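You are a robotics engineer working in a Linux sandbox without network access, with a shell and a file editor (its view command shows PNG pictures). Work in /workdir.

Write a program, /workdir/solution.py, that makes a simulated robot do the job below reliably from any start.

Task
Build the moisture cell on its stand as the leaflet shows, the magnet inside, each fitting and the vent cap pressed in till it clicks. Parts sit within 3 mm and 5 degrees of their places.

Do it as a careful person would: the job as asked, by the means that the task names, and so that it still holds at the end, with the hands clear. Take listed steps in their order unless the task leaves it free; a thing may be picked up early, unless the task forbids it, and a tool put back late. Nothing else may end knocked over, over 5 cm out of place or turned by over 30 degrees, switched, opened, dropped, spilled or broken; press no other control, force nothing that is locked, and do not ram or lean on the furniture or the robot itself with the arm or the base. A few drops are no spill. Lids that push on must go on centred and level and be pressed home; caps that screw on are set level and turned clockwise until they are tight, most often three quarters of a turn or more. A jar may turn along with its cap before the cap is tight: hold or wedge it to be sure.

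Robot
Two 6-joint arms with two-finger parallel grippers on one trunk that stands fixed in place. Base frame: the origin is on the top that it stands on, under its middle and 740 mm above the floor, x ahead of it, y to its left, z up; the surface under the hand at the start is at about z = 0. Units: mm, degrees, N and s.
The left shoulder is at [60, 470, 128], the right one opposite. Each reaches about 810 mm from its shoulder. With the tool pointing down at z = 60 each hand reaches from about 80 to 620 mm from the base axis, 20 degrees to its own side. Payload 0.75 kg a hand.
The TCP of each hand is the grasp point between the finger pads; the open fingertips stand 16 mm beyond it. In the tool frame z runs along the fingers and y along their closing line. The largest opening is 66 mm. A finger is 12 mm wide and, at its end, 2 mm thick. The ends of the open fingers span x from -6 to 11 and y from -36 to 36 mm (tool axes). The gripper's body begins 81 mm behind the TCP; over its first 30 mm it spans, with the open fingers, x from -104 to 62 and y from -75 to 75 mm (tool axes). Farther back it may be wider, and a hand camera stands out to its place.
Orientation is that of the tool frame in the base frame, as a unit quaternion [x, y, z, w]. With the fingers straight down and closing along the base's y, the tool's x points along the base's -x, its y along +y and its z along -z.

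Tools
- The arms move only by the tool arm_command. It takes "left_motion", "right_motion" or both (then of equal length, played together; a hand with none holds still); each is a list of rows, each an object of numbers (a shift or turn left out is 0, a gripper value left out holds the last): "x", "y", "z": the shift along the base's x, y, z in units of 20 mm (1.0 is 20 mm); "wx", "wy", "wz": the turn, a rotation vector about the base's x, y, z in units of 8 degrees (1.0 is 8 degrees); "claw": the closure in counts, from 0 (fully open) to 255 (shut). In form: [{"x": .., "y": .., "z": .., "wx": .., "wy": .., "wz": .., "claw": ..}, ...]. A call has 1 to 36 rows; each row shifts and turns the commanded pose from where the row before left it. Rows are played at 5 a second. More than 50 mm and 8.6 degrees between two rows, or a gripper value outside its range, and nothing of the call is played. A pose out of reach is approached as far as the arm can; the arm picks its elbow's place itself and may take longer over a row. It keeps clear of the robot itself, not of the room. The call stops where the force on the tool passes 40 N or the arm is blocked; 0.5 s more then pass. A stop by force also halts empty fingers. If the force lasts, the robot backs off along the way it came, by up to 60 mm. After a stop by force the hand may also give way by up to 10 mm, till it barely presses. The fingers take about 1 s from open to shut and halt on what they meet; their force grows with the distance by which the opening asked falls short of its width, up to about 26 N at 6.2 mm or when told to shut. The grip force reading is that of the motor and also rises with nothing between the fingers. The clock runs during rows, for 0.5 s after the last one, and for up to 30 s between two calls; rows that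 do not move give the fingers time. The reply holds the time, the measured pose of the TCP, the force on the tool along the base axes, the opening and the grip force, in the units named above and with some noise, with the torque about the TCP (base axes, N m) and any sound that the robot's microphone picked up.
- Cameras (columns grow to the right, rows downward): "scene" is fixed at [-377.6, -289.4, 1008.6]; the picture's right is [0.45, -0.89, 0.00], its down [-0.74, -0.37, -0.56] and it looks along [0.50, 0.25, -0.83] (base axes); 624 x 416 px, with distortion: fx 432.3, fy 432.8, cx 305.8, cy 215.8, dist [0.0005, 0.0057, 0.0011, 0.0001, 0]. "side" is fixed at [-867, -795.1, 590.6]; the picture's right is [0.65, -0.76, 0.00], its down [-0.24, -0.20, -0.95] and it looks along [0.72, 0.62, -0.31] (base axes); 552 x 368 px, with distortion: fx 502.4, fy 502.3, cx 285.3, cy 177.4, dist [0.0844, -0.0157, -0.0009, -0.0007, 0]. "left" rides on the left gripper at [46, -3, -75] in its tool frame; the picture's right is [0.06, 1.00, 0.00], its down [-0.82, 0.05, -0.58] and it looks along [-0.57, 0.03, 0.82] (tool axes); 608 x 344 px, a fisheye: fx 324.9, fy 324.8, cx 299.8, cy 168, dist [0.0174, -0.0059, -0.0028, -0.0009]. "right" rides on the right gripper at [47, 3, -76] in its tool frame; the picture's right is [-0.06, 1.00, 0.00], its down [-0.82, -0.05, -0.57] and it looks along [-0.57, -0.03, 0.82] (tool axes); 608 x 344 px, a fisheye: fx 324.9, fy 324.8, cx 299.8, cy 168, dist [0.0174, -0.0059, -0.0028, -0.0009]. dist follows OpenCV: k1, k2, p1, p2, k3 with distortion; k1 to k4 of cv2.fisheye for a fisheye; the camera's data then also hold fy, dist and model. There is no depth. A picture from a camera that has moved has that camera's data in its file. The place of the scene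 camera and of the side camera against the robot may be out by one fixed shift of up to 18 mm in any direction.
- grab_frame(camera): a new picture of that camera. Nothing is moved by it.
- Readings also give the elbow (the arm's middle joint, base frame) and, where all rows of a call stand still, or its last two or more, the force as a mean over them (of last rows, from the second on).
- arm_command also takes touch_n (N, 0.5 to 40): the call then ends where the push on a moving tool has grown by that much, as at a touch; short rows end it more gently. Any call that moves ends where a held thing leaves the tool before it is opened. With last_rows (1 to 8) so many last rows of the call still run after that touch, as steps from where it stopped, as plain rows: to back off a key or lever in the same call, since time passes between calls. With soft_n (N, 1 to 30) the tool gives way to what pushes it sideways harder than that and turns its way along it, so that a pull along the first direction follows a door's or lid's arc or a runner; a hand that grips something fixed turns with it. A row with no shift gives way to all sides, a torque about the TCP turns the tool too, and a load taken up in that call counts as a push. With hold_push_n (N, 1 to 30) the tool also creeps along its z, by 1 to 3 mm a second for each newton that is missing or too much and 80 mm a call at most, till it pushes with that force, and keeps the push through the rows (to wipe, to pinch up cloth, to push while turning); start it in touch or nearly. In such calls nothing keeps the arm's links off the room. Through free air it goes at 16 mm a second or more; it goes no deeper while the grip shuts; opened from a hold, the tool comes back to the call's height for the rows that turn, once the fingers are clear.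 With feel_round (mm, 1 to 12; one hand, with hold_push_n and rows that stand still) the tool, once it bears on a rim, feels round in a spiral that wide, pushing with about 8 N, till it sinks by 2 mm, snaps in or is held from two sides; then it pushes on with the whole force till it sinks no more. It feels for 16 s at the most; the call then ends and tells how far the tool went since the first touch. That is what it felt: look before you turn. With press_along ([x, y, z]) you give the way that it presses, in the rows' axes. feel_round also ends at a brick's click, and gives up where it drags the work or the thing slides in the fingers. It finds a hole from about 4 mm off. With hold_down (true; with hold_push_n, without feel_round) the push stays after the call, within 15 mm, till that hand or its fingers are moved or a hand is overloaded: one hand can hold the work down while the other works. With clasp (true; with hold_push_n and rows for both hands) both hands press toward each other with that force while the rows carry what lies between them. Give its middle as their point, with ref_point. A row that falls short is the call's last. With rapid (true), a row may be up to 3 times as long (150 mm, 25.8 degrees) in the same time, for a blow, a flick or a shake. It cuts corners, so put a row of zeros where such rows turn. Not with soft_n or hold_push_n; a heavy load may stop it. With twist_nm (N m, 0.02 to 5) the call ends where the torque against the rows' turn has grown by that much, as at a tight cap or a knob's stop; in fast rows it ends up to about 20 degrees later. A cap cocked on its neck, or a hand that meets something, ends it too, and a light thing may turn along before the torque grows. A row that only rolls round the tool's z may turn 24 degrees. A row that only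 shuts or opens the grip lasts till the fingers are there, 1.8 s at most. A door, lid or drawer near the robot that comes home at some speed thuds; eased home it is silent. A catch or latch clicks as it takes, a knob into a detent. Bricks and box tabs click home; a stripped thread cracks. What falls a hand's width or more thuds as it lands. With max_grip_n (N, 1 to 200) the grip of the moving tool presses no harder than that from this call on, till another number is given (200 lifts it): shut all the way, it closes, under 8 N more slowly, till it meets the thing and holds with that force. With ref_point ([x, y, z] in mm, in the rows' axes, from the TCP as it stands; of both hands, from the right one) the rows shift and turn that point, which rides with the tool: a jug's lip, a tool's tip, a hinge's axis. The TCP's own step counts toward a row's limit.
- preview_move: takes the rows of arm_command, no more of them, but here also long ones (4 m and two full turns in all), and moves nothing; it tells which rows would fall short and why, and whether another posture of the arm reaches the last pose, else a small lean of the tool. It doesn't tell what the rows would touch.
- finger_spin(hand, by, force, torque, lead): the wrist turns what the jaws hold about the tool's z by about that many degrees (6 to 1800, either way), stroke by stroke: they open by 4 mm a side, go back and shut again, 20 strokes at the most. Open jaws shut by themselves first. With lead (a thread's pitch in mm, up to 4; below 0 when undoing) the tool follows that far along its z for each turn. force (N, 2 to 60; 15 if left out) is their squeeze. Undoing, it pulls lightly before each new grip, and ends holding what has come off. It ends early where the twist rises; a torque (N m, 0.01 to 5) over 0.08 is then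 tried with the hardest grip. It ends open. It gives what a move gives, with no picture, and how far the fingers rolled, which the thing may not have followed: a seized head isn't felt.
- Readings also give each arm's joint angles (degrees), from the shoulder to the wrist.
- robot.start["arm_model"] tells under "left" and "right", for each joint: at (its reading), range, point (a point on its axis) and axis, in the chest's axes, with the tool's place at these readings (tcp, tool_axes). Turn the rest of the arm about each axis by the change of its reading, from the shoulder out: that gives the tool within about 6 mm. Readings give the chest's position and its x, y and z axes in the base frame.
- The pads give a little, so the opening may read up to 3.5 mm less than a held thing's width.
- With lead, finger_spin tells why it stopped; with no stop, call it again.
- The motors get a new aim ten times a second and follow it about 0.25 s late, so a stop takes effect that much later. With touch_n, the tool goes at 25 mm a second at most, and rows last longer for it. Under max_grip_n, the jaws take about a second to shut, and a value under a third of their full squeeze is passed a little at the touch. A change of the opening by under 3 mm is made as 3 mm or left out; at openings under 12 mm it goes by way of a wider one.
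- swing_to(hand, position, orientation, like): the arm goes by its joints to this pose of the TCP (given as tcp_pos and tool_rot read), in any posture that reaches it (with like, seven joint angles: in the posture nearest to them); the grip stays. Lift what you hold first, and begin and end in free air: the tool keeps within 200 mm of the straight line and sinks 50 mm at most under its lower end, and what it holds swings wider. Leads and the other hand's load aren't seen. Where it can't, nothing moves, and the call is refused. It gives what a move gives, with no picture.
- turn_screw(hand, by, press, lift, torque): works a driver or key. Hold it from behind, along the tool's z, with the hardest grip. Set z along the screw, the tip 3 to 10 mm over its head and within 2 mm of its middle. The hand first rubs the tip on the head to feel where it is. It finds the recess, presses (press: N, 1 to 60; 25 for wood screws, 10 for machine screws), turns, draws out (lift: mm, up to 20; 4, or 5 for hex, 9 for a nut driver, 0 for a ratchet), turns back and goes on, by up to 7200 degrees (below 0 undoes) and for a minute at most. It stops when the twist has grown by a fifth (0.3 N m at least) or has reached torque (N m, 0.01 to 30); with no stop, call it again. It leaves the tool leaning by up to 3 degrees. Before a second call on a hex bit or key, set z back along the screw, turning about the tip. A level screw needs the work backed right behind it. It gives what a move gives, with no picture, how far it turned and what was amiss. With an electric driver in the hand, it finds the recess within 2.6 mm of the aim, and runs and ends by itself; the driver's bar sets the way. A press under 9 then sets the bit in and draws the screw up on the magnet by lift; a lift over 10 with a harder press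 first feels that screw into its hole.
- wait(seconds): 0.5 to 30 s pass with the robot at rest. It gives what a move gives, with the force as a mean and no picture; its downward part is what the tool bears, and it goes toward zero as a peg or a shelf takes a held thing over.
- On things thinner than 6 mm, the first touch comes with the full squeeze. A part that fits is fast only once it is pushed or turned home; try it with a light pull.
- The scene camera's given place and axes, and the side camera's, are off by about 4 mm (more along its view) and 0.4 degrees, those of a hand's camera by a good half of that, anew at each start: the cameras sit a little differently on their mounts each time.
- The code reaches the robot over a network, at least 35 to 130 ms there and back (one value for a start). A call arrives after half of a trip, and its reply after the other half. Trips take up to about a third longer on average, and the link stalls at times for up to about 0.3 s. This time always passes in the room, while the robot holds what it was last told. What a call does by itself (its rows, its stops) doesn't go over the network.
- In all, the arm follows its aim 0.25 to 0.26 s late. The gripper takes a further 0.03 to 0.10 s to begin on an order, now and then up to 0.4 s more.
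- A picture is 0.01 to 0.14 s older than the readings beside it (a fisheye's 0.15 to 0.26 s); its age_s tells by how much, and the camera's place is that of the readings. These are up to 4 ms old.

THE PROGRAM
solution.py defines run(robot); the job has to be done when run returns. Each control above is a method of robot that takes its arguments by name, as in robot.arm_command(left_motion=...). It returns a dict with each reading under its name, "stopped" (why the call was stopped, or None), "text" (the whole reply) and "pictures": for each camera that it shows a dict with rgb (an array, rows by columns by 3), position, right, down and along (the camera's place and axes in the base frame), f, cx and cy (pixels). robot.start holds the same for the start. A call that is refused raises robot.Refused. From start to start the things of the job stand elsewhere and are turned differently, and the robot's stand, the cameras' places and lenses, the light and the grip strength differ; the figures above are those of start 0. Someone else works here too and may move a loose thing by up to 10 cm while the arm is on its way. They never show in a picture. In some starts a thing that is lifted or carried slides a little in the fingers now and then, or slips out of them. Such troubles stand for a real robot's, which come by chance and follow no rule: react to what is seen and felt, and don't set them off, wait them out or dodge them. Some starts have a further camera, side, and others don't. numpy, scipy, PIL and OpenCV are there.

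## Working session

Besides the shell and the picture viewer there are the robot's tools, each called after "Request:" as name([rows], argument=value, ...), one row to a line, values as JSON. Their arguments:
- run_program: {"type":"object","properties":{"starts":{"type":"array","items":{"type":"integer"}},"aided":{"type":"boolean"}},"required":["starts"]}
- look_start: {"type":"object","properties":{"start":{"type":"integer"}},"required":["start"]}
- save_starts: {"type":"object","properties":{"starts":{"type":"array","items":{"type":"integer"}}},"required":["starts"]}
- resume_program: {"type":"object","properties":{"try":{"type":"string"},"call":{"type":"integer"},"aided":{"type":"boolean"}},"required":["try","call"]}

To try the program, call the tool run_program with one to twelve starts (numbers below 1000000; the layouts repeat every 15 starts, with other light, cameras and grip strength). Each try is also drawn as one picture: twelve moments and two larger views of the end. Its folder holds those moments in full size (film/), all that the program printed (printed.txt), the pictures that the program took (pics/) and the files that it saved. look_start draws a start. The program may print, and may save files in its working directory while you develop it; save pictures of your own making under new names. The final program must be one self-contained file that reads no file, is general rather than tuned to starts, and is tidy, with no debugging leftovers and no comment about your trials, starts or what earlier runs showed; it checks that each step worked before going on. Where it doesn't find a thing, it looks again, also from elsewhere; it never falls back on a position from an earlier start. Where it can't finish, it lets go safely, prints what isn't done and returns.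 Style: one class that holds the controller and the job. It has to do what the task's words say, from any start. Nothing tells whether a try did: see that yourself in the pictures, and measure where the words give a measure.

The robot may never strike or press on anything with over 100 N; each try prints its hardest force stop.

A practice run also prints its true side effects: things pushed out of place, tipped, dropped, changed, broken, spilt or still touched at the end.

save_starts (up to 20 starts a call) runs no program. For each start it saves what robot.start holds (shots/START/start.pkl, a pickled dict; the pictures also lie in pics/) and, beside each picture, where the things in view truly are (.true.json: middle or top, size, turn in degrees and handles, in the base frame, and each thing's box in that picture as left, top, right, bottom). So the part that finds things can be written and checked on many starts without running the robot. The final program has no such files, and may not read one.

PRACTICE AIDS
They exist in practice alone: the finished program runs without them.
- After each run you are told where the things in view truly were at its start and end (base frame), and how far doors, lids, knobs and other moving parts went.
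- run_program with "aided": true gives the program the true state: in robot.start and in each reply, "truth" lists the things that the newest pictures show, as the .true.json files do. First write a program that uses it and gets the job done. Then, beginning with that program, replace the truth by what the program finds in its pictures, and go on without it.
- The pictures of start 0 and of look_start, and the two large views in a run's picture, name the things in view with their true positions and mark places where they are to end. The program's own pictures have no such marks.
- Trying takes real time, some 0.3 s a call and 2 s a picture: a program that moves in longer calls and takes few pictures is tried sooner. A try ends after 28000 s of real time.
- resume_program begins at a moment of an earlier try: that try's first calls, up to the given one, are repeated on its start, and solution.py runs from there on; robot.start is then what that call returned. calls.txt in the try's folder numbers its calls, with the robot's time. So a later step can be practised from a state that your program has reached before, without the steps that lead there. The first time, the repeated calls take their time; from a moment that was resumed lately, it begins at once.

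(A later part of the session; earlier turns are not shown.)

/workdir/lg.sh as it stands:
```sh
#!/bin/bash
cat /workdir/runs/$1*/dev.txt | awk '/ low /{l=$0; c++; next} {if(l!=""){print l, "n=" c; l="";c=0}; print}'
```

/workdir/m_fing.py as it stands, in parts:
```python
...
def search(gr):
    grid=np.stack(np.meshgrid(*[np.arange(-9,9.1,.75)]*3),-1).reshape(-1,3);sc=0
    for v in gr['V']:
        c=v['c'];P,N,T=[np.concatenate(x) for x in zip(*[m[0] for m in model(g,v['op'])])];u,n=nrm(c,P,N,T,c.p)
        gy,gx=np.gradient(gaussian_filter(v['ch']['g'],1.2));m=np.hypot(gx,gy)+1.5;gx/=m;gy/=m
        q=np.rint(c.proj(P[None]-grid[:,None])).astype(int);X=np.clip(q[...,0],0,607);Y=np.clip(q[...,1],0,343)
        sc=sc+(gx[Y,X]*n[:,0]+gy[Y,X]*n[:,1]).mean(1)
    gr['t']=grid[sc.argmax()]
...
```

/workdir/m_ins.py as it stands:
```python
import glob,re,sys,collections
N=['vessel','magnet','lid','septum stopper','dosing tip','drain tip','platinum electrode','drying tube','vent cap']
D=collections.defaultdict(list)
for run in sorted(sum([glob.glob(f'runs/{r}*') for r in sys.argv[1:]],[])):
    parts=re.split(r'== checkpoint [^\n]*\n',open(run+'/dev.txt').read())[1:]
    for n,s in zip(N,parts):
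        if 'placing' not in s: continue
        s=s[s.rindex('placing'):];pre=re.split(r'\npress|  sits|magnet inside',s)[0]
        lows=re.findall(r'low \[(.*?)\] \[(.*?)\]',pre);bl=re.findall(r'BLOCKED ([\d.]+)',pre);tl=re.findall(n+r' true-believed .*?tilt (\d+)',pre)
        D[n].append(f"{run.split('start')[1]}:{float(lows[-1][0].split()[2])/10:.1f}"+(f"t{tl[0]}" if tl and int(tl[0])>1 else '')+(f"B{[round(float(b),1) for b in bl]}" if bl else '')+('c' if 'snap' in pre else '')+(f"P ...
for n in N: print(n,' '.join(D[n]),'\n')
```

Request:
run_program(starts=[53,56,57,65,67,68,69,70,72,73,74,81], aided=true)

```text
start 53: the program ran to its end; ended at 994 s after 572 calls; force stops 0; side effects: none; picture: runs/034_start53/film.png
truly, at the start (base frame, mm): titration vessel middle [133.0, 314.0, 43.0], turned 20.0 degrees; cell lid middle [9.0, 169.0, 14.0], turned -164.0 degrees; stirring magnet middle [234.0, -3.0, 4.0], turned -57.0 degrees; septum stopper middle [215.0, -167.0, 96.0], turned 59.0 degrees; dosing tip middle [156.0, -264.0, 78.0], turned 59.0 degrees; drain tip middle [195.0, -199.0, 72.0], turned 59.0 degrees; platinum electrode middle [234.0, -135.0, 85.0], turned 59.0 degrees; drying tube middle [176.0, -231.0, 128.0], turned 59.0 degrees; vent cap middle [124.0, -22.0, 12.0], turned -155.0 degrees; fitting holder middle [195.0, -199.0, 46.0], turned -121.0 degrees; leaflet middle [369.0, 376.0, 133.0], turned -87.0 degrees; small parts holder middle [60.0, -125.0, 11.0], turned -90.0 degrees
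truly, at the end (base frame, mm): titration vessel middle [154.0, 100.0, 105.0], turned 29.0 degrees; cell lid middle [172.0, 100.0, 154.0], turned -90.0 degrees; stirring magnet middle [154.0, 101.0, 70.0], turned -79.0 degrees; septum stopper middle [154.0, 100.0, 164.0], turned 0.0 degrees; dosing tip middle [138.0, 116.0, 146.0], turned 118.0 degrees; drain tip middle [138.0, 84.0, 140.0], turned -114.0 degrees; platinum electrode middle [171.0, 116.0, 153.0], turned -36.0 degrees; drying tube middle [171.0, 84.0, 196.0], turned 72.0 degrees; vent cap middle [171.0, 84.0, 248.0], turned 5.0 degrees; leaflet middle [369.0, 376.0, 133.0], turned -87.0 degrees; fitting holder middle [196.0, -199.0, 46.0], turned -121.0 degrees
The cell is built.

start 56: the program ran to its end; ended at 947 s after 535 calls; force stops 0; side effects: none; picture: runs/034_start56/film.png
truly, at the start (base frame, mm): titration vessel middle [157.0, 168.0, 43.0], turned -180.0 degrees; cell lid middle [192.0, 340.0, 14.0], turned -5.0 degrees; stirring magnet middle [226.0, -125.0, 4.0], turned -10.0 degrees; septum stopper middle [284.0, -263.0, 96.0], turned 66.0 degrees; dosing tip middle [238.0, -367.0, 78.0], turned 66.0 degrees; drain tip middle [269.0, -297.0, 72.0], turned 66.0 degrees; platinum electrode middle [299.0, -228.0, 85.0], turned 66.0 degrees; drying tube middle [254.0, -332.0, 128.0], turned 66.0 degrees; vent cap middle [234.0, -86.0, 12.0], turned -71.0 degrees; fitting holder middle [269.0, -297.0, 46.0], turned -114.0 degrees; bottle cap middle [725.0, 507.0, 227.0], turned -93.0 degrees; bottle cap middle [734.0, 412.0, 197.0], turned -71.0 degrees; reagent bottle middle [725.0, 507.0, 154.0], turned -93.0 degrees; leaflet middle [414.0, 168.0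, 133.0], turned -81.0 degrees; small parts holder middle [60.0, -225.0, 11.0], turned -90.0 degrees; reagent bottle middle [734.0, 412.0, 139.0], turned -71.0 degrees
truly, at the end (base frame, mm): titration vessel middle [154.0, 0.0, 105.0], turned -177.0 degrees; cell lid middle [172.0, 0.0, 154.0], turned -90.0 degrees; stirring magnet middle [135.0, 3.0, 70.0], turned -96.0 degrees; septum stopper middle [155.0, 0.0, 164.0], turned -99.0 degrees; dosing tip middle [138.0, 16.0, 146.0], turned 130.0 degrees; drain tip middle [138.0, -17.0, 140.0], turned -119.0 degrees; platinum electrode middle [171.0, 16.0, 153.0], turned 60.0 degrees; drying tube middle [171.0, -16.0, 196.0], turned 120.0 degrees; vent cap middle [171.0, -16.0, 248.0], turned -66.0 degrees; fitting holder middle [269.0, -297.0, 46.0], turned -113.0 degrees; leaflet middle [414.0, 168.0, 133.0], turned -81.0 degrees; small parts holder middle [60.0, -225.0, 11.0], turned -90.0 degrees
The cell is built.

start 57: the program ran to its end; ended at 1010 s after 571 calls; force stops 0; side effects: none; picture: runs/034_start57/film.png
truly, at the start (base frame, mm): titration vessel middle [220.0, 287.0, 43.0], turned 105.0 degrees; cell lid middle [18.0, 287.0, 14.0], turned -97.0 degrees; stirring magnet middle [122.0, -171.0, 4.0], turned -111.0 degrees; septum stopper middle [237.0, -169.0, 96.0], turned 129.0 degrees; dosing tip middle [308.0, -257.0, 78.0], turned 129.0 degrees; drain tip middle [260.0, -198.0, 72.0], turned 129.0 degrees; platinum electrode middle [213.0, -139.0, 85.0], turned 129.0 degrees; drying tube middle [284.0, -227.0, 128.0], turned 129.0 degrees; vent cap middle [56.0, -242.0, 12.0], turned 92.0 degrees; fitting holder middle [260.0, -198.0, 46.0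], turned -51.0 degrees; leaflet middle [446.0, 258.0, 133.0], turned -107.0 degrees; small parts holder middle [60.0, -125.0, 11.0], turned -90.0 degrees
truly, at the end (base frame, mm): titration vessel middle [154.0, 100.0, 105.0], turned 84.0 degrees; cell lid middle [172.0, 100.0, 154.0], turned -90.0 degrees; stirring magnet middle [142.0, 112.0, 70.0], turned -127.0 degrees; septum stopper middle [154.0, 100.0, 164.0], turned -169.0 degrees; dosing tip middle [138.0, 117.0, 146.0], turned 113.0 degrees; drain tip middle [138.0, 84.0, 140.0], turned -140.0 degrees; platinum electrode middle [171.0, 117.0, 153.0], turned 28.0 degrees; drying tube middle [171.0, 84.0, 196.0], turned 171.0 degrees; vent cap middle [171.0, 84.0, 248.0], turned -69.0 degrees; leaflet middle [446.0, 258.0, 133.0], turned -107.0 degrees; fitting holder middle [260.0, -198.0, 46.0], turned -51.0 degrees
The cell is built.

start 65: the program ran to its end; ended at 1050 s after 575 calls; force stops 0; side effects: none; picture: runs/034_start65/film.png
truly, at the start (base frame, mm): titration vessel middle [21.0, 297.0, 43.0], turned -169.0 degrees; cell lid middle [258.0, 297.0, 14.0], turned -42.0 degrees; stirring magnet middle [163.0, -325.0, 4.0], turned 131.0 degrees; septum stopper middle [249.0, -94.0, 96.0], turned 61.0 degrees; dosing tip middle [194.0, -193.0, 78.0], turned 61.0 degrees; drain tip middle [231.0, -126.0, 72.0], turned 61.0 degrees; platinum electrode middle [268.0, -61.0, 85.0], turned 61.0 degrees; drying tube middle [213.0, -160.0, 128.0], turned 61.0 degrees; vent cap middle [37.0, -228.0, 12.0], turned 179.0 degrees; fitting holder middle [231.0, -126.0, 46.0], turned -119.0 degrees; leaflet middle [500.0, 303.0, 133.0], turned -92.0 degrees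; small parts holder middle [60.0, -125.0, 11.0], turned -90.0 degrees
truly, at the end (base frame, mm): titration vessel middle [154.0, 100.0, 105.0], turned -111.0 degrees; cell lid middle [172.0, 101.0, 154.0], turned -91.0 degrees; stirring magnet middle [152.0, 104.0, 70.0], turned 78.0 degrees; septum stopper middle [154.0, 102.0, 164.0], turned 123.0 degrees; dosing tip middle [138.0, 118.0, 146.0], turned 117.0 degrees; drain tip middle [138.0, 86.0, 140.0], turned -142.0 degrees; platinum electrode middle [171.0, 118.0, 153.0], turned -32.0 degrees; drying tube middle [170.0, 85.0, 196.0], turned 90.0 degrees; vent cap middle [170.0, 85.0, 248.0], turned -34.0 degrees; leaflet middle [500.0, 303.0, 133.0], turned -92.0 degrees; fitting holder middle [231.0, -127.0, 46.0], turned -119.0 degrees
The cell is built.

start 67: the program ran to its end; ended at 1010 s after 554 calls; force stops 0; side effects: none; picture: runs/034_start67/film.png
truly, at the start (base frame, mm): titration vessel middle [20.0, 243.0, 43.0], turned -99.0 degrees; cell lid middle [244.0, 306.0, 14.0], turned -61.0 degrees; stirring magnet middle [11.0, -225.0, 4.0], turned -99.0 degrees; septum stopper middle [216.0, -62.0, 96.0], turned 58.0 degrees; dosing tip middle [155.0, -158.0, 78.0], turned 58.0 degrees; drain tip middle [196.0, -93.0, 72.0], turned 58.0 degrees; platinum electrode middle [236.0, -30.0, 85.0], turned 58.0 degrees; drying tube middle [176.0, -125.0, 128.0], turned 58.0 degrees; vent cap middle [265.0, -238.0, 12.0], turned 127.0 degrees; leaflet middle [459.0, 374.0, 133.0], turned -96.0 degrees; fitting holder middle [196.0, -93.0, 46.0], turned -122.0 degrees; bottle cap middle [734.0, 512.0, 197.0], turned -71.0 degrees; bottle cap middle [725.0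, 607.0, 227.0], turned -93.0 degrees; reagent bottle middle [734.0, 512.0, 139.0], turned -71.0 degrees; reagent bottle middle [725.0, 607.0, 154.0], turned -93.0 degrees; small parts holder middle [60.0, -125.0, 11.0], turned -90.0 degrees
truly, at the end (base frame, mm): titration vessel middle [155.0, 99.0, 105.0], turned -63.0 degrees; cell lid middle [172.0, 99.0, 154.0], turned -89.0 degrees; stirring magnet middle [160.0, 83.0, 70.0], turned -178.0 degrees; septum stopper middle [155.0, 99.0, 164.0], turned 88.0 degrees; dosing tip middle [138.0, 115.0, 146.0], turned 138.0 degrees; drain tip middle [139.0, 83.0, 140.0], turned -156.0 degrees; platinum electrode middle [171.0, 116.0, 153.0], turned -34.0 degrees; drying tube middle [171.0, 83.0, 196.0], turned 72.0 degrees; vent cap middle [171.0, 83.0, 248.0], turned 125.0 degrees; leaflet middle [459.0, 374.0, 133.0], turned -96.0 degrees
The cell is built.

start 68: the program ran to its end; ended at 483 s after 206 calls; force stops 0; side effects: none; picture: runs/034_start68/film.png
truly, at the start (base frame, mm): titration vessel middle [133.0, 314.0, 43.0], turned 20.0 degrees; cell lid middle [9.0, 169.0, 14.0], turned -164.0 degrees; stirring magnet middle [234.0, -3.0, 4.0], turned -57.0 degrees; septum stopper middle [215.0, -167.0, 96.0], turned 59.0 degrees; dosing tip middle [156.0, -264.0, 78.0], turned 59.0 degrees; drain tip middle [195.0, -199.0, 72.0], turned 59.0 degrees; platinum electrode middle [234.0, -135.0, 85.0], turned 59.0 degrees; drying tube middle [176.0, -231.0, 128.0], turned 59.0 degrees; vent cap middle [124.0, -22.0, 12.0], turned -155.0 degrees; fitting holder middle [195.0, -199.0, 46.0], turned -121.0 degrees; leaflet middle [369.0, 376.0, 133.0], turned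 -87.0 degrees; small parts holder middle [60.0, -125.0, 11.0], turned -90.0 degrees
truly, at the end (base frame, mm): titration vessel middle [154.0, 100.0, 105.0], turned 9.0 degrees; cell lid middle [41.0, 105.0, 14.0], turned -164.0 degrees; stirring magnet middle [143.0, 96.0, 70.0], turned 78.0 degrees; septum stopper middle [215.0, -167.0, 96.0], turned 59.0 degrees; dosing tip middle [156.0, -264.0, 78.0], turned 59.0 degrees; drain tip middle [195.0, -199.0, 72.0], turned 59.0 degrees; platinum electrode middle [234.0, -135.0, 85.0], turned 59.0 degrees; drying tube middle [176.0, -231.0, 128.0], turned 59.0 degrees; vent cap middle [124.0, -22.0, 12.0], turned -155.0 degrees; leaflet middle [369.0, 376.0, 133.0], turned -87.0 degrees; fitting holder middle [195.0, -199.0, 46.0], turned -121.0 degrees
Not fitted: lid, septum stopper, dosing tip, drain tip, platinum electrode, drying tube, vent cap

start 69: the program ran to its end; ended at 1257 s after 693 calls; force stops 0; side effects: none; picture: runs/034_start69/film.png
truly, at the start (base frame, mm): titration vessel middle [186.0, 239.0, 43.0], turned -62.0 degrees; cell lid middle [8.0, 252.0, 14.0], turned -168.0 degrees; stirring magnet middle [190.0, -88.0, 4.0], turned -72.0 degrees; septum stopper middle [283.0, -159.0, 96.0], turned 87.0 degrees; dosing tip middle [278.0, -272.0, 78.0], turned 87.0 degrees; drain tip middle [281.0, -196.0, 72.0], turned 87.0 degrees; platinum electrode middle [285.0, -121.0, 85.0], turned 87.0 degrees; drying tube middle [280.0, -234.0, 128.0], turned 87.0 degrees; vent cap middle [1.0, -168.0, 12.0], turned -42.0 degrees; leaflet middle [399.0, 366.0, 133.0], turned -81.0 degrees; fitting holder middle [281.0, -196.0, 46.0], turned -93.0 degrees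; bottle cap middle [734.0, 512.0, 197.0], turned -71.0 degrees; bottle cap middle [725.0, 607.0, 227.0], turned -93.0 degrees; reagent bottle middle [734.0, 512.0, 139.0], turned -71.0 degrees; reagent bottle middle [725.0, 607.0, 154.0], turned -93.0 degrees
truly, at the end (base frame, mm): titration vessel middle [154.0, 100.0, 105.0], turned -72.0 degrees; cell lid middle [172.0, 101.0, 154.0], turned -90.0 degrees; stirring magnet middle [136.0, 97.0, 70.0], turned -78.0 degrees; septum stopper middle [154.0, 101.0, 164.0], turned 125.0 degrees; dosing tip middle [138.0, 117.0, 146.0], turned 106.0 degrees; drain tip middle [138.0, 84.0, 140.0], turned -147.0 degrees; platinum electrode middle [171.0, 117.0, 153.0], turned -4.0 degrees; drying tube middle [171.0, 84.0, 196.0], turned 120.0 degrees; vent cap middle [171.0, 84.0, 248.0], turned 31.0 degrees; leaflet middle [399.0, 366.0, 133.0], turned -81.0 degrees; fitting holder middle [282.0, -197.0, 46.0], turned -93.0 degrees
The cell is built.

start 70: the program ran to its end; ended at 1007 s after 565 calls; force stops 0; side effects: none; picture: runs/034_start70/film.png
truly, at the start (base frame, mm): titration vessel middle [206.0, 239.0, 43.0], turned -3.0 degrees; cell lid middle [59.0, 262.0, 14.0], turned 3.0 degrees; stirring magnet middle [2.0, -328.0, 4.0], turned -16.0 degrees; septum stopper middle [144.0, -107.0, 96.0], turned 87.0 degrees; dosing tip middle [137.0, -220.0, 78.0], turned 87.0 degrees; drain tip middle [141.0, -144.0, 72.0], turned 87.0 degrees; platinum electrode middle [146.0, -69.0, 85.0], turned 87.0 degrees; drying tube middle [139.0, -182.0, 128.0], turned 87.0 degrees; vent cap middle [270.0, -96.0, 12.0], turned 118.0 degrees; leaflet middle [420.0, 293.0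, 133.0], turned -102.0 degrees; fitting holder middle [141.0, -144.0, 46.0], turned -93.0 degrees; small parts holder middle [60.0, -125.0, 11.0], turned -90.0 degrees
truly, at the end (base frame, mm): titration vessel middle [154.0, 100.0, 105.0], turned -13.0 degrees; cell lid middle [172.0, 100.0, 154.0], turned -90.0 degrees; stirring magnet middle [155.0, 99.0, 70.0], turned 80.0 degrees; septum stopper middle [154.0, 100.0, 164.0], turned 89.0 degrees; dosing tip middle [138.0, 116.0, 146.0], turned 119.0 degrees; drain tip middle [138.0, 84.0, 140.0], turned -145.0 degrees; platinum electrode middle [171.0, 116.0, 153.0], turned 0.0 degrees; drying tube middle [171.0, 84.0, 196.0], turned 90.0 degrees; vent cap middle [171.0, 84.0, 248.0], turned 148.0 degrees; leaflet middle [420.0, 293.0, 133.0], turned -102.0 degrees; fitting holder middle [141.0, -144.0, 46.0], turned -94.0 degrees
The cell is built.

start 72: the program ran to its end; ended at 999 s after 575 calls; force stops 0; side effects: none; picture: runs/034_start72/film.png
truly, at the start (base frame, mm): titration vessel middle [220.0, 287.0, 43.0], turned 105.0 degrees; cell lid middle [18.0, 287.0, 14.0], turned -97.0 degrees; stirring magnet middle [122.0, -171.0, 4.0], turned -111.0 degrees; septum stopper middle [237.0, -169.0, 96.0], turned 129.0 degrees; dosing tip middle [308.0, -257.0, 78.0], turned 129.0 degrees; drain tip middle [260.0, -198.0, 72.0], turned 129.0 degrees; platinum electrode middle [213.0, -139.0, 85.0], turned 129.0 degrees; drying tube middle [284.0, -227.0, 128.0], turned 129.0 degrees; vent cap middle [56.0, -242.0, 12.0], turned 92.0 degrees; leaflet middle [446.0, 258.0, 133.0], turned -107.0 degrees; fitting holder middle [260.0, -198.0, 46.0], turned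 -51.0 degrees
truly, at the end (base frame, mm): titration vessel middle [154.0, 100.0, 105.0], turned 84.0 degrees; cell lid middle [172.0, 100.0, 154.0], turned -89.0 degrees; stirring magnet middle [137.0, 99.0, 70.0], turned -96.0 degrees; septum stopper middle [155.0, 100.0, 164.0], turned -175.0 degrees; dosing tip middle [138.0, 116.0, 146.0], turned 121.0 degrees; drain tip middle [138.0, 83.0, 140.0], turned -143.0 degrees; platinum electrode middle [171.0, 116.0, 153.0], turned 30.0 degrees; drying tube middle [171.0, 84.0, 196.0], turned 166.0 degrees; vent cap middle [171.0, 84.0, 248.0], turned -66.0 degrees; leaflet middle [446.0, 258.0, 133.0], turned -107.0 degrees; fitting holder middle [260.0, -198.0, 46.0], turned -51.0 degrees
The cell is built.

start 73: the program ran to its end; ended at 964 s after 546 calls; force stops 0; side effects: none; picture: runs/034_start73/film.png
truly, at the start (base frame, mm): titration vessel middle [196.0, 165.0, 43.0], turned 122.0 degrees; cell lid middle [114.0, 313.0, 14.0], turned -90.0 degrees; stirring magnet middle [38.0, -115.0, 4.0], turned -1.0 degrees; septum stopper middle [257.0, -258.0, 96.0], turned 77.0 degrees; dosing tip middle [232.0, -369.0, 78.0], turned 77.0 degrees; drain tip middle [249.0, -295.0, 72.0], turned 77.0 degrees; platinum electrode middle [266.0, -221.0, 85.0], turned 77.0 degrees; drying tube middle [240.0, -332.0, 128.0], turned 77.0 degrees; vent cap middle [187.0, -81.0, 12.0], turned 108.0 degrees; fitting holder middle [249.0, -295.0, 46.0], turned -103.0 degrees; leaflet middle [421.0, 201.0, 133.0], turned -104.0 degrees; bottle cap middle [725.0, 507.0, 227.0], turned -93.0 degrees
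truly, at the end (base frame, mm): titration vessel middle [154.0, 0.0, 105.0], turned 153.0 degrees; cell lid middle [172.0, 0.0, 154.0], turned -89.0 degrees; stirring magnet middle [152.0, 5.0, 70.0], turned -95.0 degrees; septum stopper middle [155.0, 0.0, 164.0], turned -98.0 degrees; dosing tip middle [138.0, 16.0, 146.0], turned 136.0 degrees; drain tip middle [138.0, -17.0, 140.0], turned -131.0 degrees; platinum electrode middle [171.0, 16.0, 153.0], turned 48.0 degrees; drying tube middle [171.0, -16.0, 196.0], turned 136.0 degrees; vent cap middle [171.0, -16.0, 248.0], turned 129.0 degrees; fitting holder middle [249.0, -295.0, 46.0], turned -103.0 degrees; leaflet middle [421.0, 201.0, 133.0], turned -104.0 degrees
The cell is built.

start 74: the program ran to its end; ended at 1133 s after 689 calls; force stops 0; side effects: none; picture: runs/034_start74/film.png
truly, at the start (base frame, mm): titration vessel middle [21.0, 241.0, 43.0], turned -177.0 degrees; cell lid middle [228.0, 442.0, 14.0], turned -6.0 degrees; stirring magnet middle [390.0, -85.0, 4.0], turned -41.0 degrees; septum stopper middle [192.0, -101.0, 96.0], turned 79.0 degrees; dosing tip middle [171.0, -212.0, 78.0], turned 79.0 degrees; drain tip middle [185.0, -138.0, 72.0], turned 79.0 degrees; platinum electrode middle [200.0, -64.0, 85.0], turned 79.0 degrees; drying tube middle [178.0, -175.0, 128.0], turned 79.0 degrees; vent cap middle [138.0, 192.0, 12.0], turned -141.0 degrees; fitting holder middle [185.0, -138.0, 46.0], turned -101.0 degrees; leaflet middle [449.0, 393.0, 133.0], turned -97.0 degrees; small parts holder middle [60.0, -125.0, 11.0], turned -90.0 degrees
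truly, at the end (base frame, mm): titration vessel middle [154.0, 100.0, 105.0], turned -130.0 degrees; cell lid middle [172.0, 100.0, 154.0], turned -90.0 degrees; stirring magnet middle [163.0, 93.0, 70.0], turned -123.0 degrees; septum stopper middle [154.0, 100.0, 164.0], turned 88.0 degrees; dosing tip middle [138.0, 116.0, 146.0], turned 131.0 degrees; drain tip middle [138.0, 84.0, 140.0], turned -147.0 degrees; platinum electrode middle [171.0, 116.0, 153.0], turned -17.0 degrees; drying tube middle [171.0, 84.0, 196.0], turned 91.0 degrees; vent cap middle [171.0, 84.0, 248.0], turned -114.0 degrees; leaflet middle [449.0, 393.0, 133.0], turned -97.0 degrees; fitting holder middle [185.0, -138.0, 46.0], turned -101.0 degrees
The cell is built.

start 81: the program ran to its end; ended at 1008 s after 583 calls; force stops 0; side effects: none; picture: runs/034_start81/film.png
truly, at the start (base frame, mm): titration vessel middle [148.0, 192.0, 43.0], turned 121.0 degrees; cell lid middle [6.0, 208.0, 14.0], turned -90.0 degrees; stirring magnet middle [88.0, -323.0, 4.0], turned 68.0 degrees; septum stopper middle [257.0, -169.0, 96.0], turned 124.0 degrees; dosing tip middle [320.0, -263.0, 78.0], turned 124.0 degrees; drain tip middle [278.0, -200.0, 72.0], turned 124.0 degrees; platinum electrode middle [235.0, -138.0, 85.0], turned 124.0 degrees; drying tube middle [299.0, -231.0, 128.0], turned 124.0 degrees; vent cap middle [20.0, -135.0, 12.0], turned -36.0 degrees; leaflet middle [357.0, 359.0, 133.0], turned -101.0 degrees; fitting holder middle [278.0, -200.0, 46.0], turned -56.0 degrees; bottle cap middle [725.0, 507.0, 227.0], turned -93.0 degrees; bottle cap middle [734.0, 412.0, 197.0], turned -71.0 degrees; reagent bottle middle [725.0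, 507.0, 154.0], turned -93.0 degrees; reagent bottle middle [734.0, 412.0, 139.0], turned -71.0 degrees; small parts holder middle [77.0, -280.0, 11.0], turned -119.0 degrees
truly, at the end (base frame, mm): titration vessel middle [154.0, 0.0, 105.0], turned 113.0 degrees; cell lid middle [172.0, 0.0, 154.0], turned -89.0 degrees; stirring magnet middle [151.0, 6.0, 70.0], turned 139.0 degrees; septum stopper middle [155.0, 0.0, 164.0], turned -99.0 degrees; dosing tip middle [138.0, 16.0, 146.0], turned 131.0 degrees; drain tip middle [138.0, -17.0, 140.0], turned -115.0 degrees; platinum electrode middle [171.0, 16.0, 153.0], turned 90.0 degrees; drying tube middle [171.0, -16.0, 196.0], turned 171.0 degrees; vent cap middle [171.0, -16.0, 248.0], turned -63.0 degrees; leaflet middle [357.0, 359.0, 133.0], turned -101.0 degrees; fitting holder middle [277.0, -200.0, 46.0], turned -56.0 degrees; small parts holder middle [58.0, -268.0, 11.0], turned -119.0 degrees
The cell is built.
```

```bash
cd /workdir; ./lg.sh 034_start68 | sed -n '/checkpoint magnet/,$p' | cut -c1-200 | head -50; for d in runs/034_start*; do echo $(basename $d) $(grep -c BLOCK $d/dev.txt) $(grep -o 'SHORT\|SLID\|PUT BACK\|LOST\|TAKE FAILED\|EXCEPTION\|thud\|make room' $d/dev.txt | sort | uniq -c); done; python3 m_ins.py 034 | tail -20
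```

```text
== checkpoint magnet 153 t 331.2 real 604.49
  sight lid [ 0.2  0.1  0.0] 0 match 1.0 sight 1.0 view 40 [1.0, 1.0]
  sight lid [-0.1  0.0  0.0] 0 match 0.98 sight 1.0 view 41 [0.98]
  confirm lid [   4.1  186.3    0.8] -74 0 0.99 over 0.75
plan lid left 51.31 [-96.1  10.0 115.9  -1.6  54.2  69.2] lean 0.0 24
  sight lid [-0.5  0.2 -0.0] 0 match 1.0 sight 0.73 view 42 [1.0]
      T MOVED 161 arm_command lid [   9.0  169.0   14.0] -> [  41.0  105.0   14.0] tilt 0 yaw -164.0
       low [-1.4  1.0 -4.0] [ 0.5 -0.9  2.0] n=6
  grip miss [-0.1 -0.1  0.4  0.3  0.1  0.4] moved [ 0.2 -0.9  1.1  0.2  0.0  0.0] op 0.0
  TAKE FAILED
  sight lid [  0.3 -19.4  -0.0] 0 match 0.08 sight 1.0 view 43 [0.08, 0.07]
  candidates lid [(0.5, [36.0, 122.0, -0.0], 0)]
  sight lid [ 0.1  0.5  0.0] 0 match 0.99 sight 1.0 view 45 [0.99, 0.99]
  sight lid [ 0.3 -0.0  0.0] 0 match 0.94 sight 1.0 view 46 [0.94]
  confirm lid [  36.2  122.9    0.6] -74 0 0.97 over 0.56
no plan or room made lid
  sight lid [ 0.1 -0.1  0.0] 0 match 1.0 sight 1.0 view 47 [1.0, 1.0]
  sight lid [-0.7  0.5  0.0] 0 match 0.98 sight 1.0 view 48 [0.98]
  confirm lid [  35.9  123.1    1.2] -74 0 0.96 over 1.16
no plan or room made lid
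  sight lid [ 0.5 -0.3 -0.0] 0 match 0.97 sight 1.0 view 49 [0.97, 0.97]
  sight lid [-0.7  0.6  0.0] 0 match 0.98 sight 1.0 view 50 [0.98]
  confirm lid [  35.9  123.2    1.5] -74 0 0.96 over 1.5
no plan or room made lid
  sight lid [ 0.3 -0.2 -0.0] 0 match 0.97 sight 1.0 view 51 [0.97, 0.97]
  sight lid [-0.3  0.0 -0.0] 0 match 0.98 sight 1.0 view 52 [0.98]
  confirm lid [  35.9  123.0    0.5] -74 0 0.97 over 0.54
no plan or room made lid
  sight lid [ 0.3 -0.3  0.0] 0 match 0.97 sight 1.0 view 53 [0.97, 0.97]
  sight lid [-0.5  0.5  0.0] 0 match 0.97 sight 1.0 view 54 [0.97]
  confirm lid [  35.9  123.0    1.0] -74 0 0.98 over 1.01
no plan or room made lid
  sight lid [ 0.5 -0.3 -0.0] 0 match 0.95 sight 1.0 view 55 [0.95, 0.95]
  sight lid [-0.6  0.7  0.0] 0 match 0.99 sight 1.0 view 56 [0.99]
  confirm lid [  35.9  123.1    1.3] -74 0 0.97 over 1.27
no plan or room made lid
  sight lid [ 0.1  0.0 -0.0] 0 match 0.99 sight 1.0 view 57 [0.99, 0.99]
  sight lid [ 0.1  0.3 -0.0] 0 match 0.98 sight 1.0 view 58 [0.98]
  confirm lid [  36.0  123.2    0.7] -74 0 0.99 over 0.68
no plan or room made lid
034_start53 2
034_start56 0
034_start57 2
034_start65 0
034_start67 0
034_start68 0 1 LOST 1 TAKE FAILED
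034_start69 3
034_start70 1 1 SLID
034_start72 2 1 SLID
034_start73 0
034_start74 5 1 LOST 1 TAKE FAILED
034_start81 0 1 make room
vessel 53:-0.5t2 56:1.0 57:-0.3 65:1.4 67:0.9t2 68:0.4 69:0.3 70:-1.2t2 72:0.1 73:0.4t2 74:0.6t2 81:0.5 

magnet 53:-0.8 56:-1.2 57:-4.5 65:-8.1 67:6.8 68:-0.2 69:0.5 70:-0.6 72:-5.9 73:-0.3t179 74:-1.3 81:-0.5 

lid 53:0.8 56:1.0 57:0.0 65:1.4 67:1.0 69:0.5 70:0.6 72:0.6 73:0.6 74:0.7 81:1.2 

septum stopper 53:-0.4 56:-0.3 57:0.4B[11.3] 65:-0.2 67:0.1 69:-1.1B[14.1] 70:0.4 72:0.6 73:0.5 74:0.5 81:-1.5 

dosing tip 53:0.5 56:0.6 57:-0.6B[16.2] 65:-0.8 67:-2.5 69:0.2B[14.1, 9.3] 70:-0.5 72:-3.0B[12.9, 9.3] 73:-0.4 74:-0.7 81:-0.2 

drain tip 53:0.2 56:-1.0 57:-2.3 65:-0.4 67:0.4 69:-0.7 70:0.3 72:0.0 73:0.5 74:0.5 81:-0.4 

platinum electrode 53:0.3B[64.7] 56:-1.3 57:0.2 65:0.2 67:-0.1 69:0.6 70:0.2 72:-0.9 73:-0.9 74:0.4 81:-1.7 

drying tube 53:0.4 56:-1.0 57:-0.6 65:0.6 67:-0.3 69:0.0 70:0.5 72:-1.0 73:0.4 74:-0.5 81:-0.2 

vent cap 53:0.2B[7.4] 56:0.2 57:0.3 65:0.0 67:1.2 69:2.2 70:1.2B[8.7] 72:0.3 73:0.5 74:0.6B[3.4, 3.5, 9.9, 10.1, 7.8] 81:2.1 
```

View /workdir/runs/034_start68/film.png

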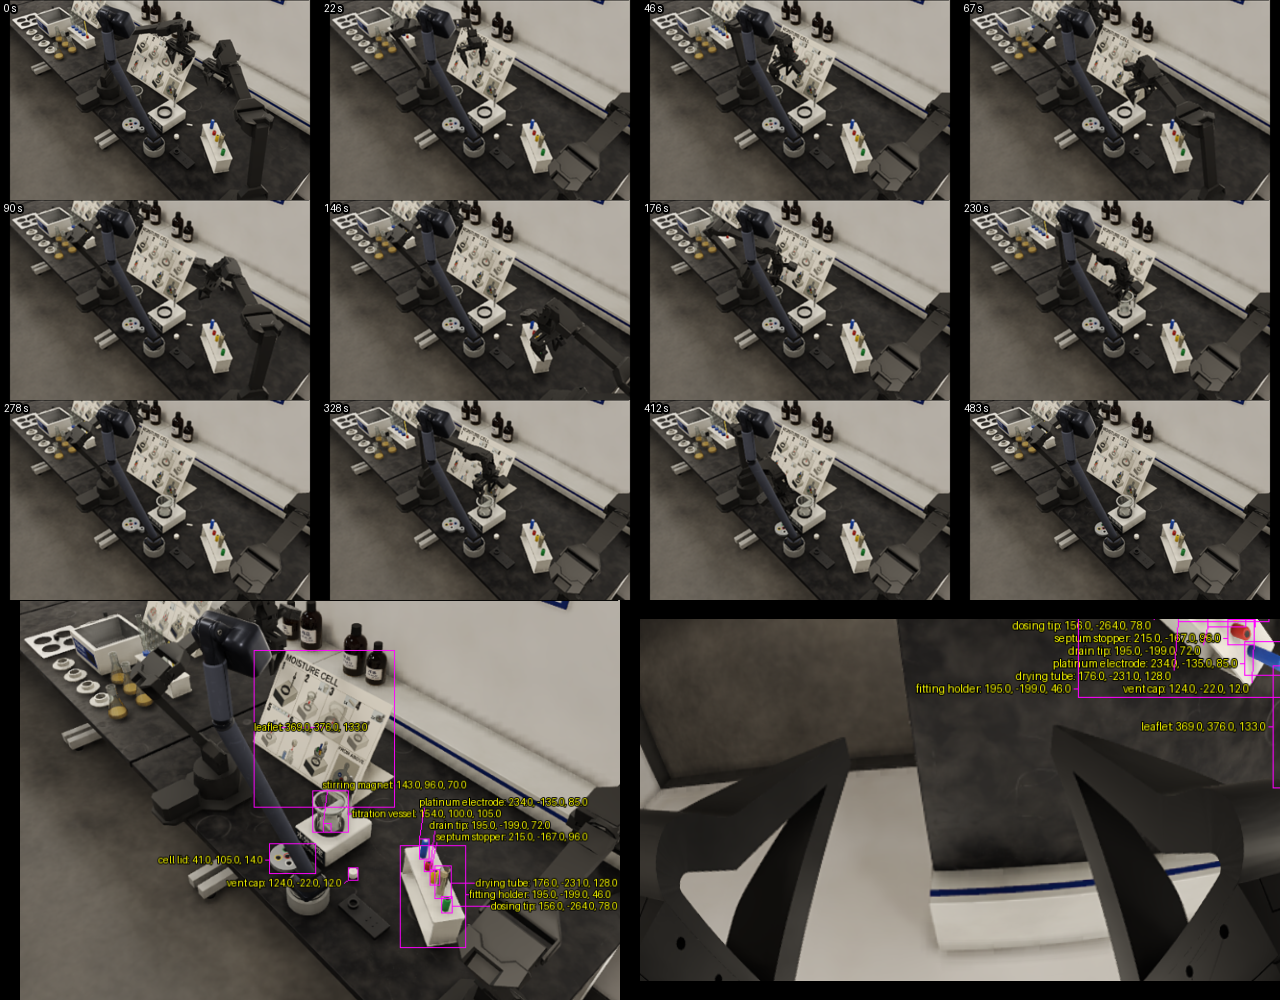

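```bash
cd /workdir; python3 - <<'E'
import glob,re,os
import numpy as np
for d in sorted(glob.glob('runs/0[23]*_start*')):
    if not os.path.exists(d+'/dev.txt'): continue
    for l in open(d+'/dev.txt'):
        m=re.search(r'T MOVED (\d+) (\S+) (.*?) \[(.*?)\] -> \[(.*?)\] tilt (\S+) yaw (\S+)',l)
        if m:
            a,b=(np.array(x.split(),float) for x in (m[4],m[5]))
            if np.linalg.norm(a-b)>25 and abs(a[2]-b[2])<15 and a[2]<135: print(os.path.basename(d),m[1],m[3],a,b,round(np.linalg.norm(a-b)),m[6])
E
ls -d runs/02[6-9]* runs/03* | wc -l; ./lg.sh 034_start74 | grep -B6 -A8 'TAKE FAILED' | cut -c1-180;  ./lg.sh 034_start74 | sed -n '/checkpoint drying/,$p' | cut -c1-180
```

```text
023_start12 136 lid [ 18. 287.  14.] [ 94. 236.  14.] 92 0
024_start23 546 vent cap [124. -22.  12.] [141. -96.  12.] 76 0
026_start32 64 vessel [127. 130.  43.] [188. 157.  43.] 67 0
026_start36 511 vent cap [  20. -135.   12.] [  73. -121.   12.] 55 0
032_start51 160 lid [  6. 208.  14.] [ 37. 130.  14.] 84 0
033_start54 102 magnet [190. -88.   4.] [253. -54.   4.] 72 0
033_start55 66 vessel [206. 240.  43.] [228. 313.  43.] 76 0
034_start65 513 vent cap [  37. -228.   12.] [  72. -281.   12.] 64 0
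034_start68 161 lid [  9. 169.  14.] [ 41. 105.  14.] 72 0
034_start74 86 vessel [  8. 246.  43.] [ 19. 172.  43.] 75 0
51
  confirm vessel [  10.2  246.8    0.2] -111 0 1.0 over 0.18
plan vessel left 60.85 [-111.0  -18.3  135.6   -1.3   65.2   -4.0] lean 0.0 5.7
  sight vessel [-0.4  1.0 -0.0] 0 match 1.0 sight 0.6 view 32 [1.0]
      T MOVED 86 arm_command vessel [   8.0  246.0   43.0] -> [  19.0  172.0   43.0] tilt 0 yaw -178.0
       low [  2.4   0.6 -12.4] [ 0.6 -1.6  2.4] n=6
  grip miss [ 0.2  0.1  1.2 -0.2 -0.1  0.3] moved [ 0.7 -0.5  0.5  0.1  0.1  0.0] op 0.0
  TAKE FAILED
  sight vessel [ 7.3  3.4 -0.0] 0 match 0.08 sight 1.0 view 33 [0.08, 0.08]
  candidates vessel [(0.6, [20.0, 174.0, 0.0], 0)]
  sight vessel [-0.5 -1.2 -0.0] 0 match 1.0 sight 1.0 view 35 [1.0, 1.0]
  sight vessel [-0.3  0.3 -0.0] 0 match 1.0 sight 1.0 view 36 [1.0]
  confirm vessel [ 19.8 172.9  -0.5] 0 0 1.0 over -0.54
plan vessel left 60.43 [-88.9  -5.0 122.4  -1.3  65.0  -2.6] lean 0.0 5.7
  sight vessel [ 1.0 -0.5 -0.0] 0 match 1.0 sight 0.54 view 37 [1.0]
       low [-3.1 11.0 -3.4] [ 0.0 -1.2  3.0] n=6
== checkpoint drying tube 546 t 945.4 real 1172.97
  sight vent cap [ 0.2  1.0 -7.0] 0 match 1.0 sight 1.0 view 79 [1.0, 1.0, 0.59, 1.0]
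  sight vent cap [ 0.5 -0.4  0.0] 0 match 1.0 sight 1.0 view 80 [1.0]
  holder [(array([ 149.3,  133.4]), 0, np.float64(0.27), np.float64(0.83)), (array([ 149.5,  133.4]), 180, np.float64(0.25), np.float64(0.89))]
  holder [(array([ 400.8,  317.7]), -2, np.float64(0.19), np.float64(1.0)), (array([ 401.2,  318.7]), -178, np.float64(0.18), np.float64(1.0))]
  confirm vent cap [ 140.3  190.2   10.5] 0 0 1.0 over 2.45
plan vent cap left 45.05 [ -48.7   -4.6  159.0 -104.8   37.9  142.6] lean 48.0 24
   rebase 555 left [-2.6  1.5  2.9] q2 162.38
  sight vent cap [ 2.0  0.1  0.0] 0 match 0.88 sight 1.0 view 81 [0.88]
       low [ -5.0  -0.9 -14.9] [-0.2 -2.2  2.8] n=6
  grip miss [ 1.0 -0.4  1.1  0.3 -0.2  0.1] moved [ 0.7  0.6 -0.1 -0.2  0.1 -0.6] op 22.0
  placing 24.22 0.0
      T 570 vent cap true-believed [ 0.4  1.3 -3.9] tilt 0 bel 0.3
  cell 82 [ 0.0  0.0  0.0  0.0  0.0  0.0] 0.0 0.0
  load 82 [ 0.0 -0.0  0.7  0.0  0.0 -0.0] 0.35 | [ 0.1  0.0 -1.7  0.0 -0.7  0.0] 0.88 
       low [ 2.1 -7.3 24.4] [ 0.9 -1.6  7.9] n=15
  BLOCKED 3.44 start 8 aside (0, 0)
      T 593 vent cap true-believed [ 0.2  0.9 -3.6] tilt 0 bel 0.09
  cell 83 [ 0.0  0.0  0.0  0.0  0.0  0.0] 0.0 0.0
  load 83 [ 0.0 -0.0  0.6  0.0  0.0  0.0] 0.22 | [-0.0 -0.1 -1.6  0.0 -0.5  0.0] 0.85 
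       low [  5.3 -16.0  25.2] [ 1.4 -2.6  6.6] n=7
  BLOCKED 3.52 start 8 aside (0, 1.9)
      T 608 vent cap true-believed [ 0.1  1.1 -2.6] tilt 0 bel 0.04
  cell 84 [ 0.0  0.0  0.0  0.0  0.0  0.0] 0.0 0.0
  load 84 [ 0.0 -0.0  0.7  0.0  0.0  0.0] 0.35 | [-0.1 -0.0 -1.6  0.0 -0.4  0.0] 0.88 
       low [ 1.9 -5.6 89.4] [ 0.6 -3.5  6.9] n=11
  BLOCKED 9.94 start 8 aside (0, -1.9)
      T 622 vent cap true-believed [ 0.2  1.3 -3.1] tilt 0 bel 0.23
  cell 85 [ 0.0  0.0  0.0  0.0  0.0  0.0] 0.0 0.0
  load 85 [ 0.0 -0.0  0.7  0.0  0.0 -0.0] 0.36 | [ 0.1  0.2 -1.6 -0.1 -0.7  0.0] 0.85 
       low [  4.3 -10.6  91.0] [ 0.8 -1.3  8.2] n=7
  BLOCKED 10.1 start 8 aside (1.9, 0)
      T 637 vent cap true-believed [ 0.1  1.6 -0.7] tilt 1 bel 0.61
  cell 86 [ 0.0  0.0  0.0  0.0  0.0  0.0] 0.0 0.0
  load 86 [-0.2 -0.0  0.5 -0.0 -0.2  0.0] 0.85 | [-0.0 -0.0  0.5 -0.0 -0.6  0.0] 0.85 
       low [ 7.6 -8.5 67.9] [ 1.1 -3.0  6.5] n=13
  BLOCKED 7.79 start 8 aside (-1.9, 0)
      T 657 vent cap true-believed [ 0.6  1.4 -1.3] tilt 0 bel 0.26
  cell 87 [ 0.0  0.0  0.0  0.0  0.0  0.0] 0.0 0.0
  load 87 [-0.2 -0.0  0.5  0.0 -0.2  0.0] 0.88 | [-0.0 -0.0  0.5  0.0 -0.5  0.0] 0.92 
       low [ 5.4 -2.9  5.9] [ 1.4 -0.6  2.9] n=9
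press left 28.91 [-72.7  10.6  67.4  -1.3 104.4  -1.5] 0.0
  cell 88 [-0.7  0.3 -0.0 -0.0 -0.0  0.2] 0.85 0.42
       low [  5.7   4.0  62.9] [ 0.2 -6.6  8.4] n=7
       push 12 [ 171.3   82.4  260.9] [ 0.6 -4.8 17.9]
   call 685 {} {'heard': 'snap'}
       push 19 [ 170.9   83.1  260.1] [-0.3  0.4 17.6]
== checkpoint vent cap 688 t 1128.3 real 1354.5
```

```bash
cd /workdir; for r in 034_start69 034_start57 034_start72; do echo == $r; grep -v ' T [0-9]' runs/$r/dev.txt | grep -B11 -A1 'BLOCKED 1[246]' | cut -c1-150; done; grep -B3 -A8 SLID runs/034_start7[02]/dev.txt | grep -v ' low ' | cut -c18-170
```

```text
== 034_start69
  placing 21.66 0.0
  cell 90 [-1.4 -1.2  0.9 -0.0  0.0 -0.1] 0.84 0.73
  load 90 [ 0.3 -0.2  1.5  0.1  0.2 -0.0] 0.77 | [ 0.9 -0.2  1.2  0.0 -0.4 -0.0] 0.77 
       low [   0.8    9.1  131.4] [  3.3  13.0   3.1]
       low [ -4.1   8.2 125.3] [  2.0  12.1   3.8]
       low [ -6.7 -16.3 128.7] [ 0.9  1.5 -0.9]
       low [   4.2   11.6  115.5] [  1.5  11.4   4.9]
       low [  3.5   4.8  80.7] [  4.5  12.9   4.3]
       low [ 0.6 -2.2 64.8] [  2.6  13.0   4.4]
       low [ -0.2 -20.0  97.0] [-1.3 -5.9 -2.8]
       low [   0.8   10.1  110.5] [ 1.9  6.9  2.9]
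  BLOCKED 14.05 start 12.0 aside (0, 0)
  cell 91 [-0.2  0.0  0.0 -0.0  0.0  0.1] 0.84 0.71
--
  cell 97 [ 0.9  0.2 -0.2 -0.1 -0.0 -0.4] 0.67 0.4
  load 97 [-0.4 -0.3 -0.0  0.2  0.1 -0.0] 0.45 | [-0.4 -0.3 -0.0  0.2  0.1 -0.0] 0.45 
       low [   4.6    7.3  171.0] [ 2.8  8.1  1.9]
       low [   4.6   11.2  162.0] [ 2.0  7.6  1.8]
       low [   5.2    4.8  128.0] [ 2.7  9.2  1.3]
       low [-12.0  -0.7 123.9] [ 2.4  8.6  1.2]
       low [   0.3    4.9  122.0] [ 2.5  7.9  2.3]
       low [ -6.1 -13.5  99.9] [-0.6 -1.5 -1.7]
       low [ -0.7  -3.0 103.9] [ 1.0  2.7 -0.3]
       low [   1.9    3.2  107.9] [ 0.9  2.9  0.9]
       low [   4.0   10.0  111.0] [ 0.4  2.1  1.7]
  BLOCKED 14.1 start 12.0 aside (0, 0)
  cell 98 [ 0.2 -0.4 -0.1 -0.1 -0.0  0.0] 0.66 0.44
== 034_start57
       low [ 3.4 -3.1 69.2] [  2.8  10.4   3.5]
       low [ 2.6 -4.4 45.4] [ 3.5  9.7  3.1]
       low [10.2 -1.9 15.2] [ 3.4  9.7  3.3]
       low [ 14.8   5.9   3.9] [ 2.3  9.7  2.5]
  cell 56 [ 0.0  0.4 -0.0 -0.1 -0.0 -0.5] 0.68 0.53
  load 56 [-0.1 -0.2 -0.3  0.0 -0.0 -0.0] 0.63 | [ 0.5 -0.2 -0.8 -0.0 -0.3 -0.0] 0.63 
       low [   1.2    0.7  133.9] [ 1.9  8.5  1.1]
       low [ -4.5  -6.7 122.7] [ 1.8  8.2  1.1]
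       low [ -3.2  -4.3 125.3] [ 1.5  3.1 -1.0]
       low [ -5.3  -2.1 127.5] [ 0.2  4.3  0.9]
       low [ -1.2   9.4 132.5] [ 1.2  6.0  2.7]
  BLOCKED 16.25 start 12.0 aside (0, 0)
  cell 57 [ 0.2  0.4 -0.1 -0.1 -0.1 -0.1] 0.74 0.47
== 034_start72
       low [ 7.4 -1.6 -7.7] [  2.5  10.5   3.8]
  cell 56 [-0.1 -1.5 -0.1 -0.1 -0.0  0.4] 0.67 0.43
  load 56 [-0.1 -0.0  0.4 -0.0  0.1  0.0] 0.5 | [ 0.6  0.3  1.8  0.3 -0.5  0.1] 0.5 
       low [  10.9   14.5  191.3] [ 0.9  5.8  1.5]
       low [   8.8   10.3  156.4] [ 2.5  7.5  2.1]
       low [-12.1   2.4 133.7] [ 0.9  5.7  0.7]
       low [  4.2  -3.1 108.7] [ 1.8  7.9  2.1]
       low [ -1.5  -4.6 110.0] [ 0.3  3.6 -0.1]
       low [ -2.7  -5.9 109.4] [ 0.8  7.0  2.0]
       low [   1.2    1.8  112.2] [ 0.8  5.2  1.3]
       low [  4.0   3.8  99.2] [ 1.0  5.3  1.5]
  BLOCKED 12.92 start 12.0 aside (0, 0)
  cell 57 [ 0.5 -0.2 -0.0 -0.1 -0.0  0.3] 0.64 0.39
dev.txt-  grip miss [ 0.4 -0.3  1.4 -0.5  0.2  0.3] moved [-1.1 -1.1  0.0  0.3 -0.2 -0.0] op 3.7
dev.txt-  placing 30.32 0.0
dev.txt-      T 80 vessel true-believed [ 2.4  1.0 -5.2] tilt 2 bel 0.31
dev.txt:  load 30 [ 0.1 -0.9 -1.5  0.4 -0.3  0.0] 0.4 | [-0.2  0.2 -8.0  0.1  0.2  0.0] 0.72 SLID
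dev.txt-      T 82 vessel true-believed [ 3.0  0.6  3.0] tilt 2 bel 0.3
dev.txt-  load 31 [-0.3 -0.3  0.2 -0.2  0.2  0.0] 0.78 | [-0.3 -0.3  0.2 -0.2  0.2  0.0] 0.78 

dev.txt-  grip miss [ 0.2  0.2  1.5  0.2 -0.3 -0.3] moved [-0.3 -0.0  0.3 -0.3 -0.2 -0.2] op 22.6
dev.txt-  placing 30.22 0.0
dev.txt-      T 148 lid true-believed [ 0.9 -2.1 -5.5] tilt 1 bel 0.39
dev.txt:  load 40 [-0.1  0.9  1.1 -0.2  0.1 -0.5] 0.14 | [ 0.3 -0.3 -6.1 -0.3 -0.4  0.1] 1.0 SLID
dev.txt-      T 150 lid true-believed [ 1.6 -1.8 -0.6] tilt 0 bel 0.17
dev.txt-  load 41 [ 0.2  0.1  0.2 -0.0 -0.2  0.0] 1.0 | [ 0.1  0.0  0.1 -0.1 -0.1  0.0] 1.0 
```

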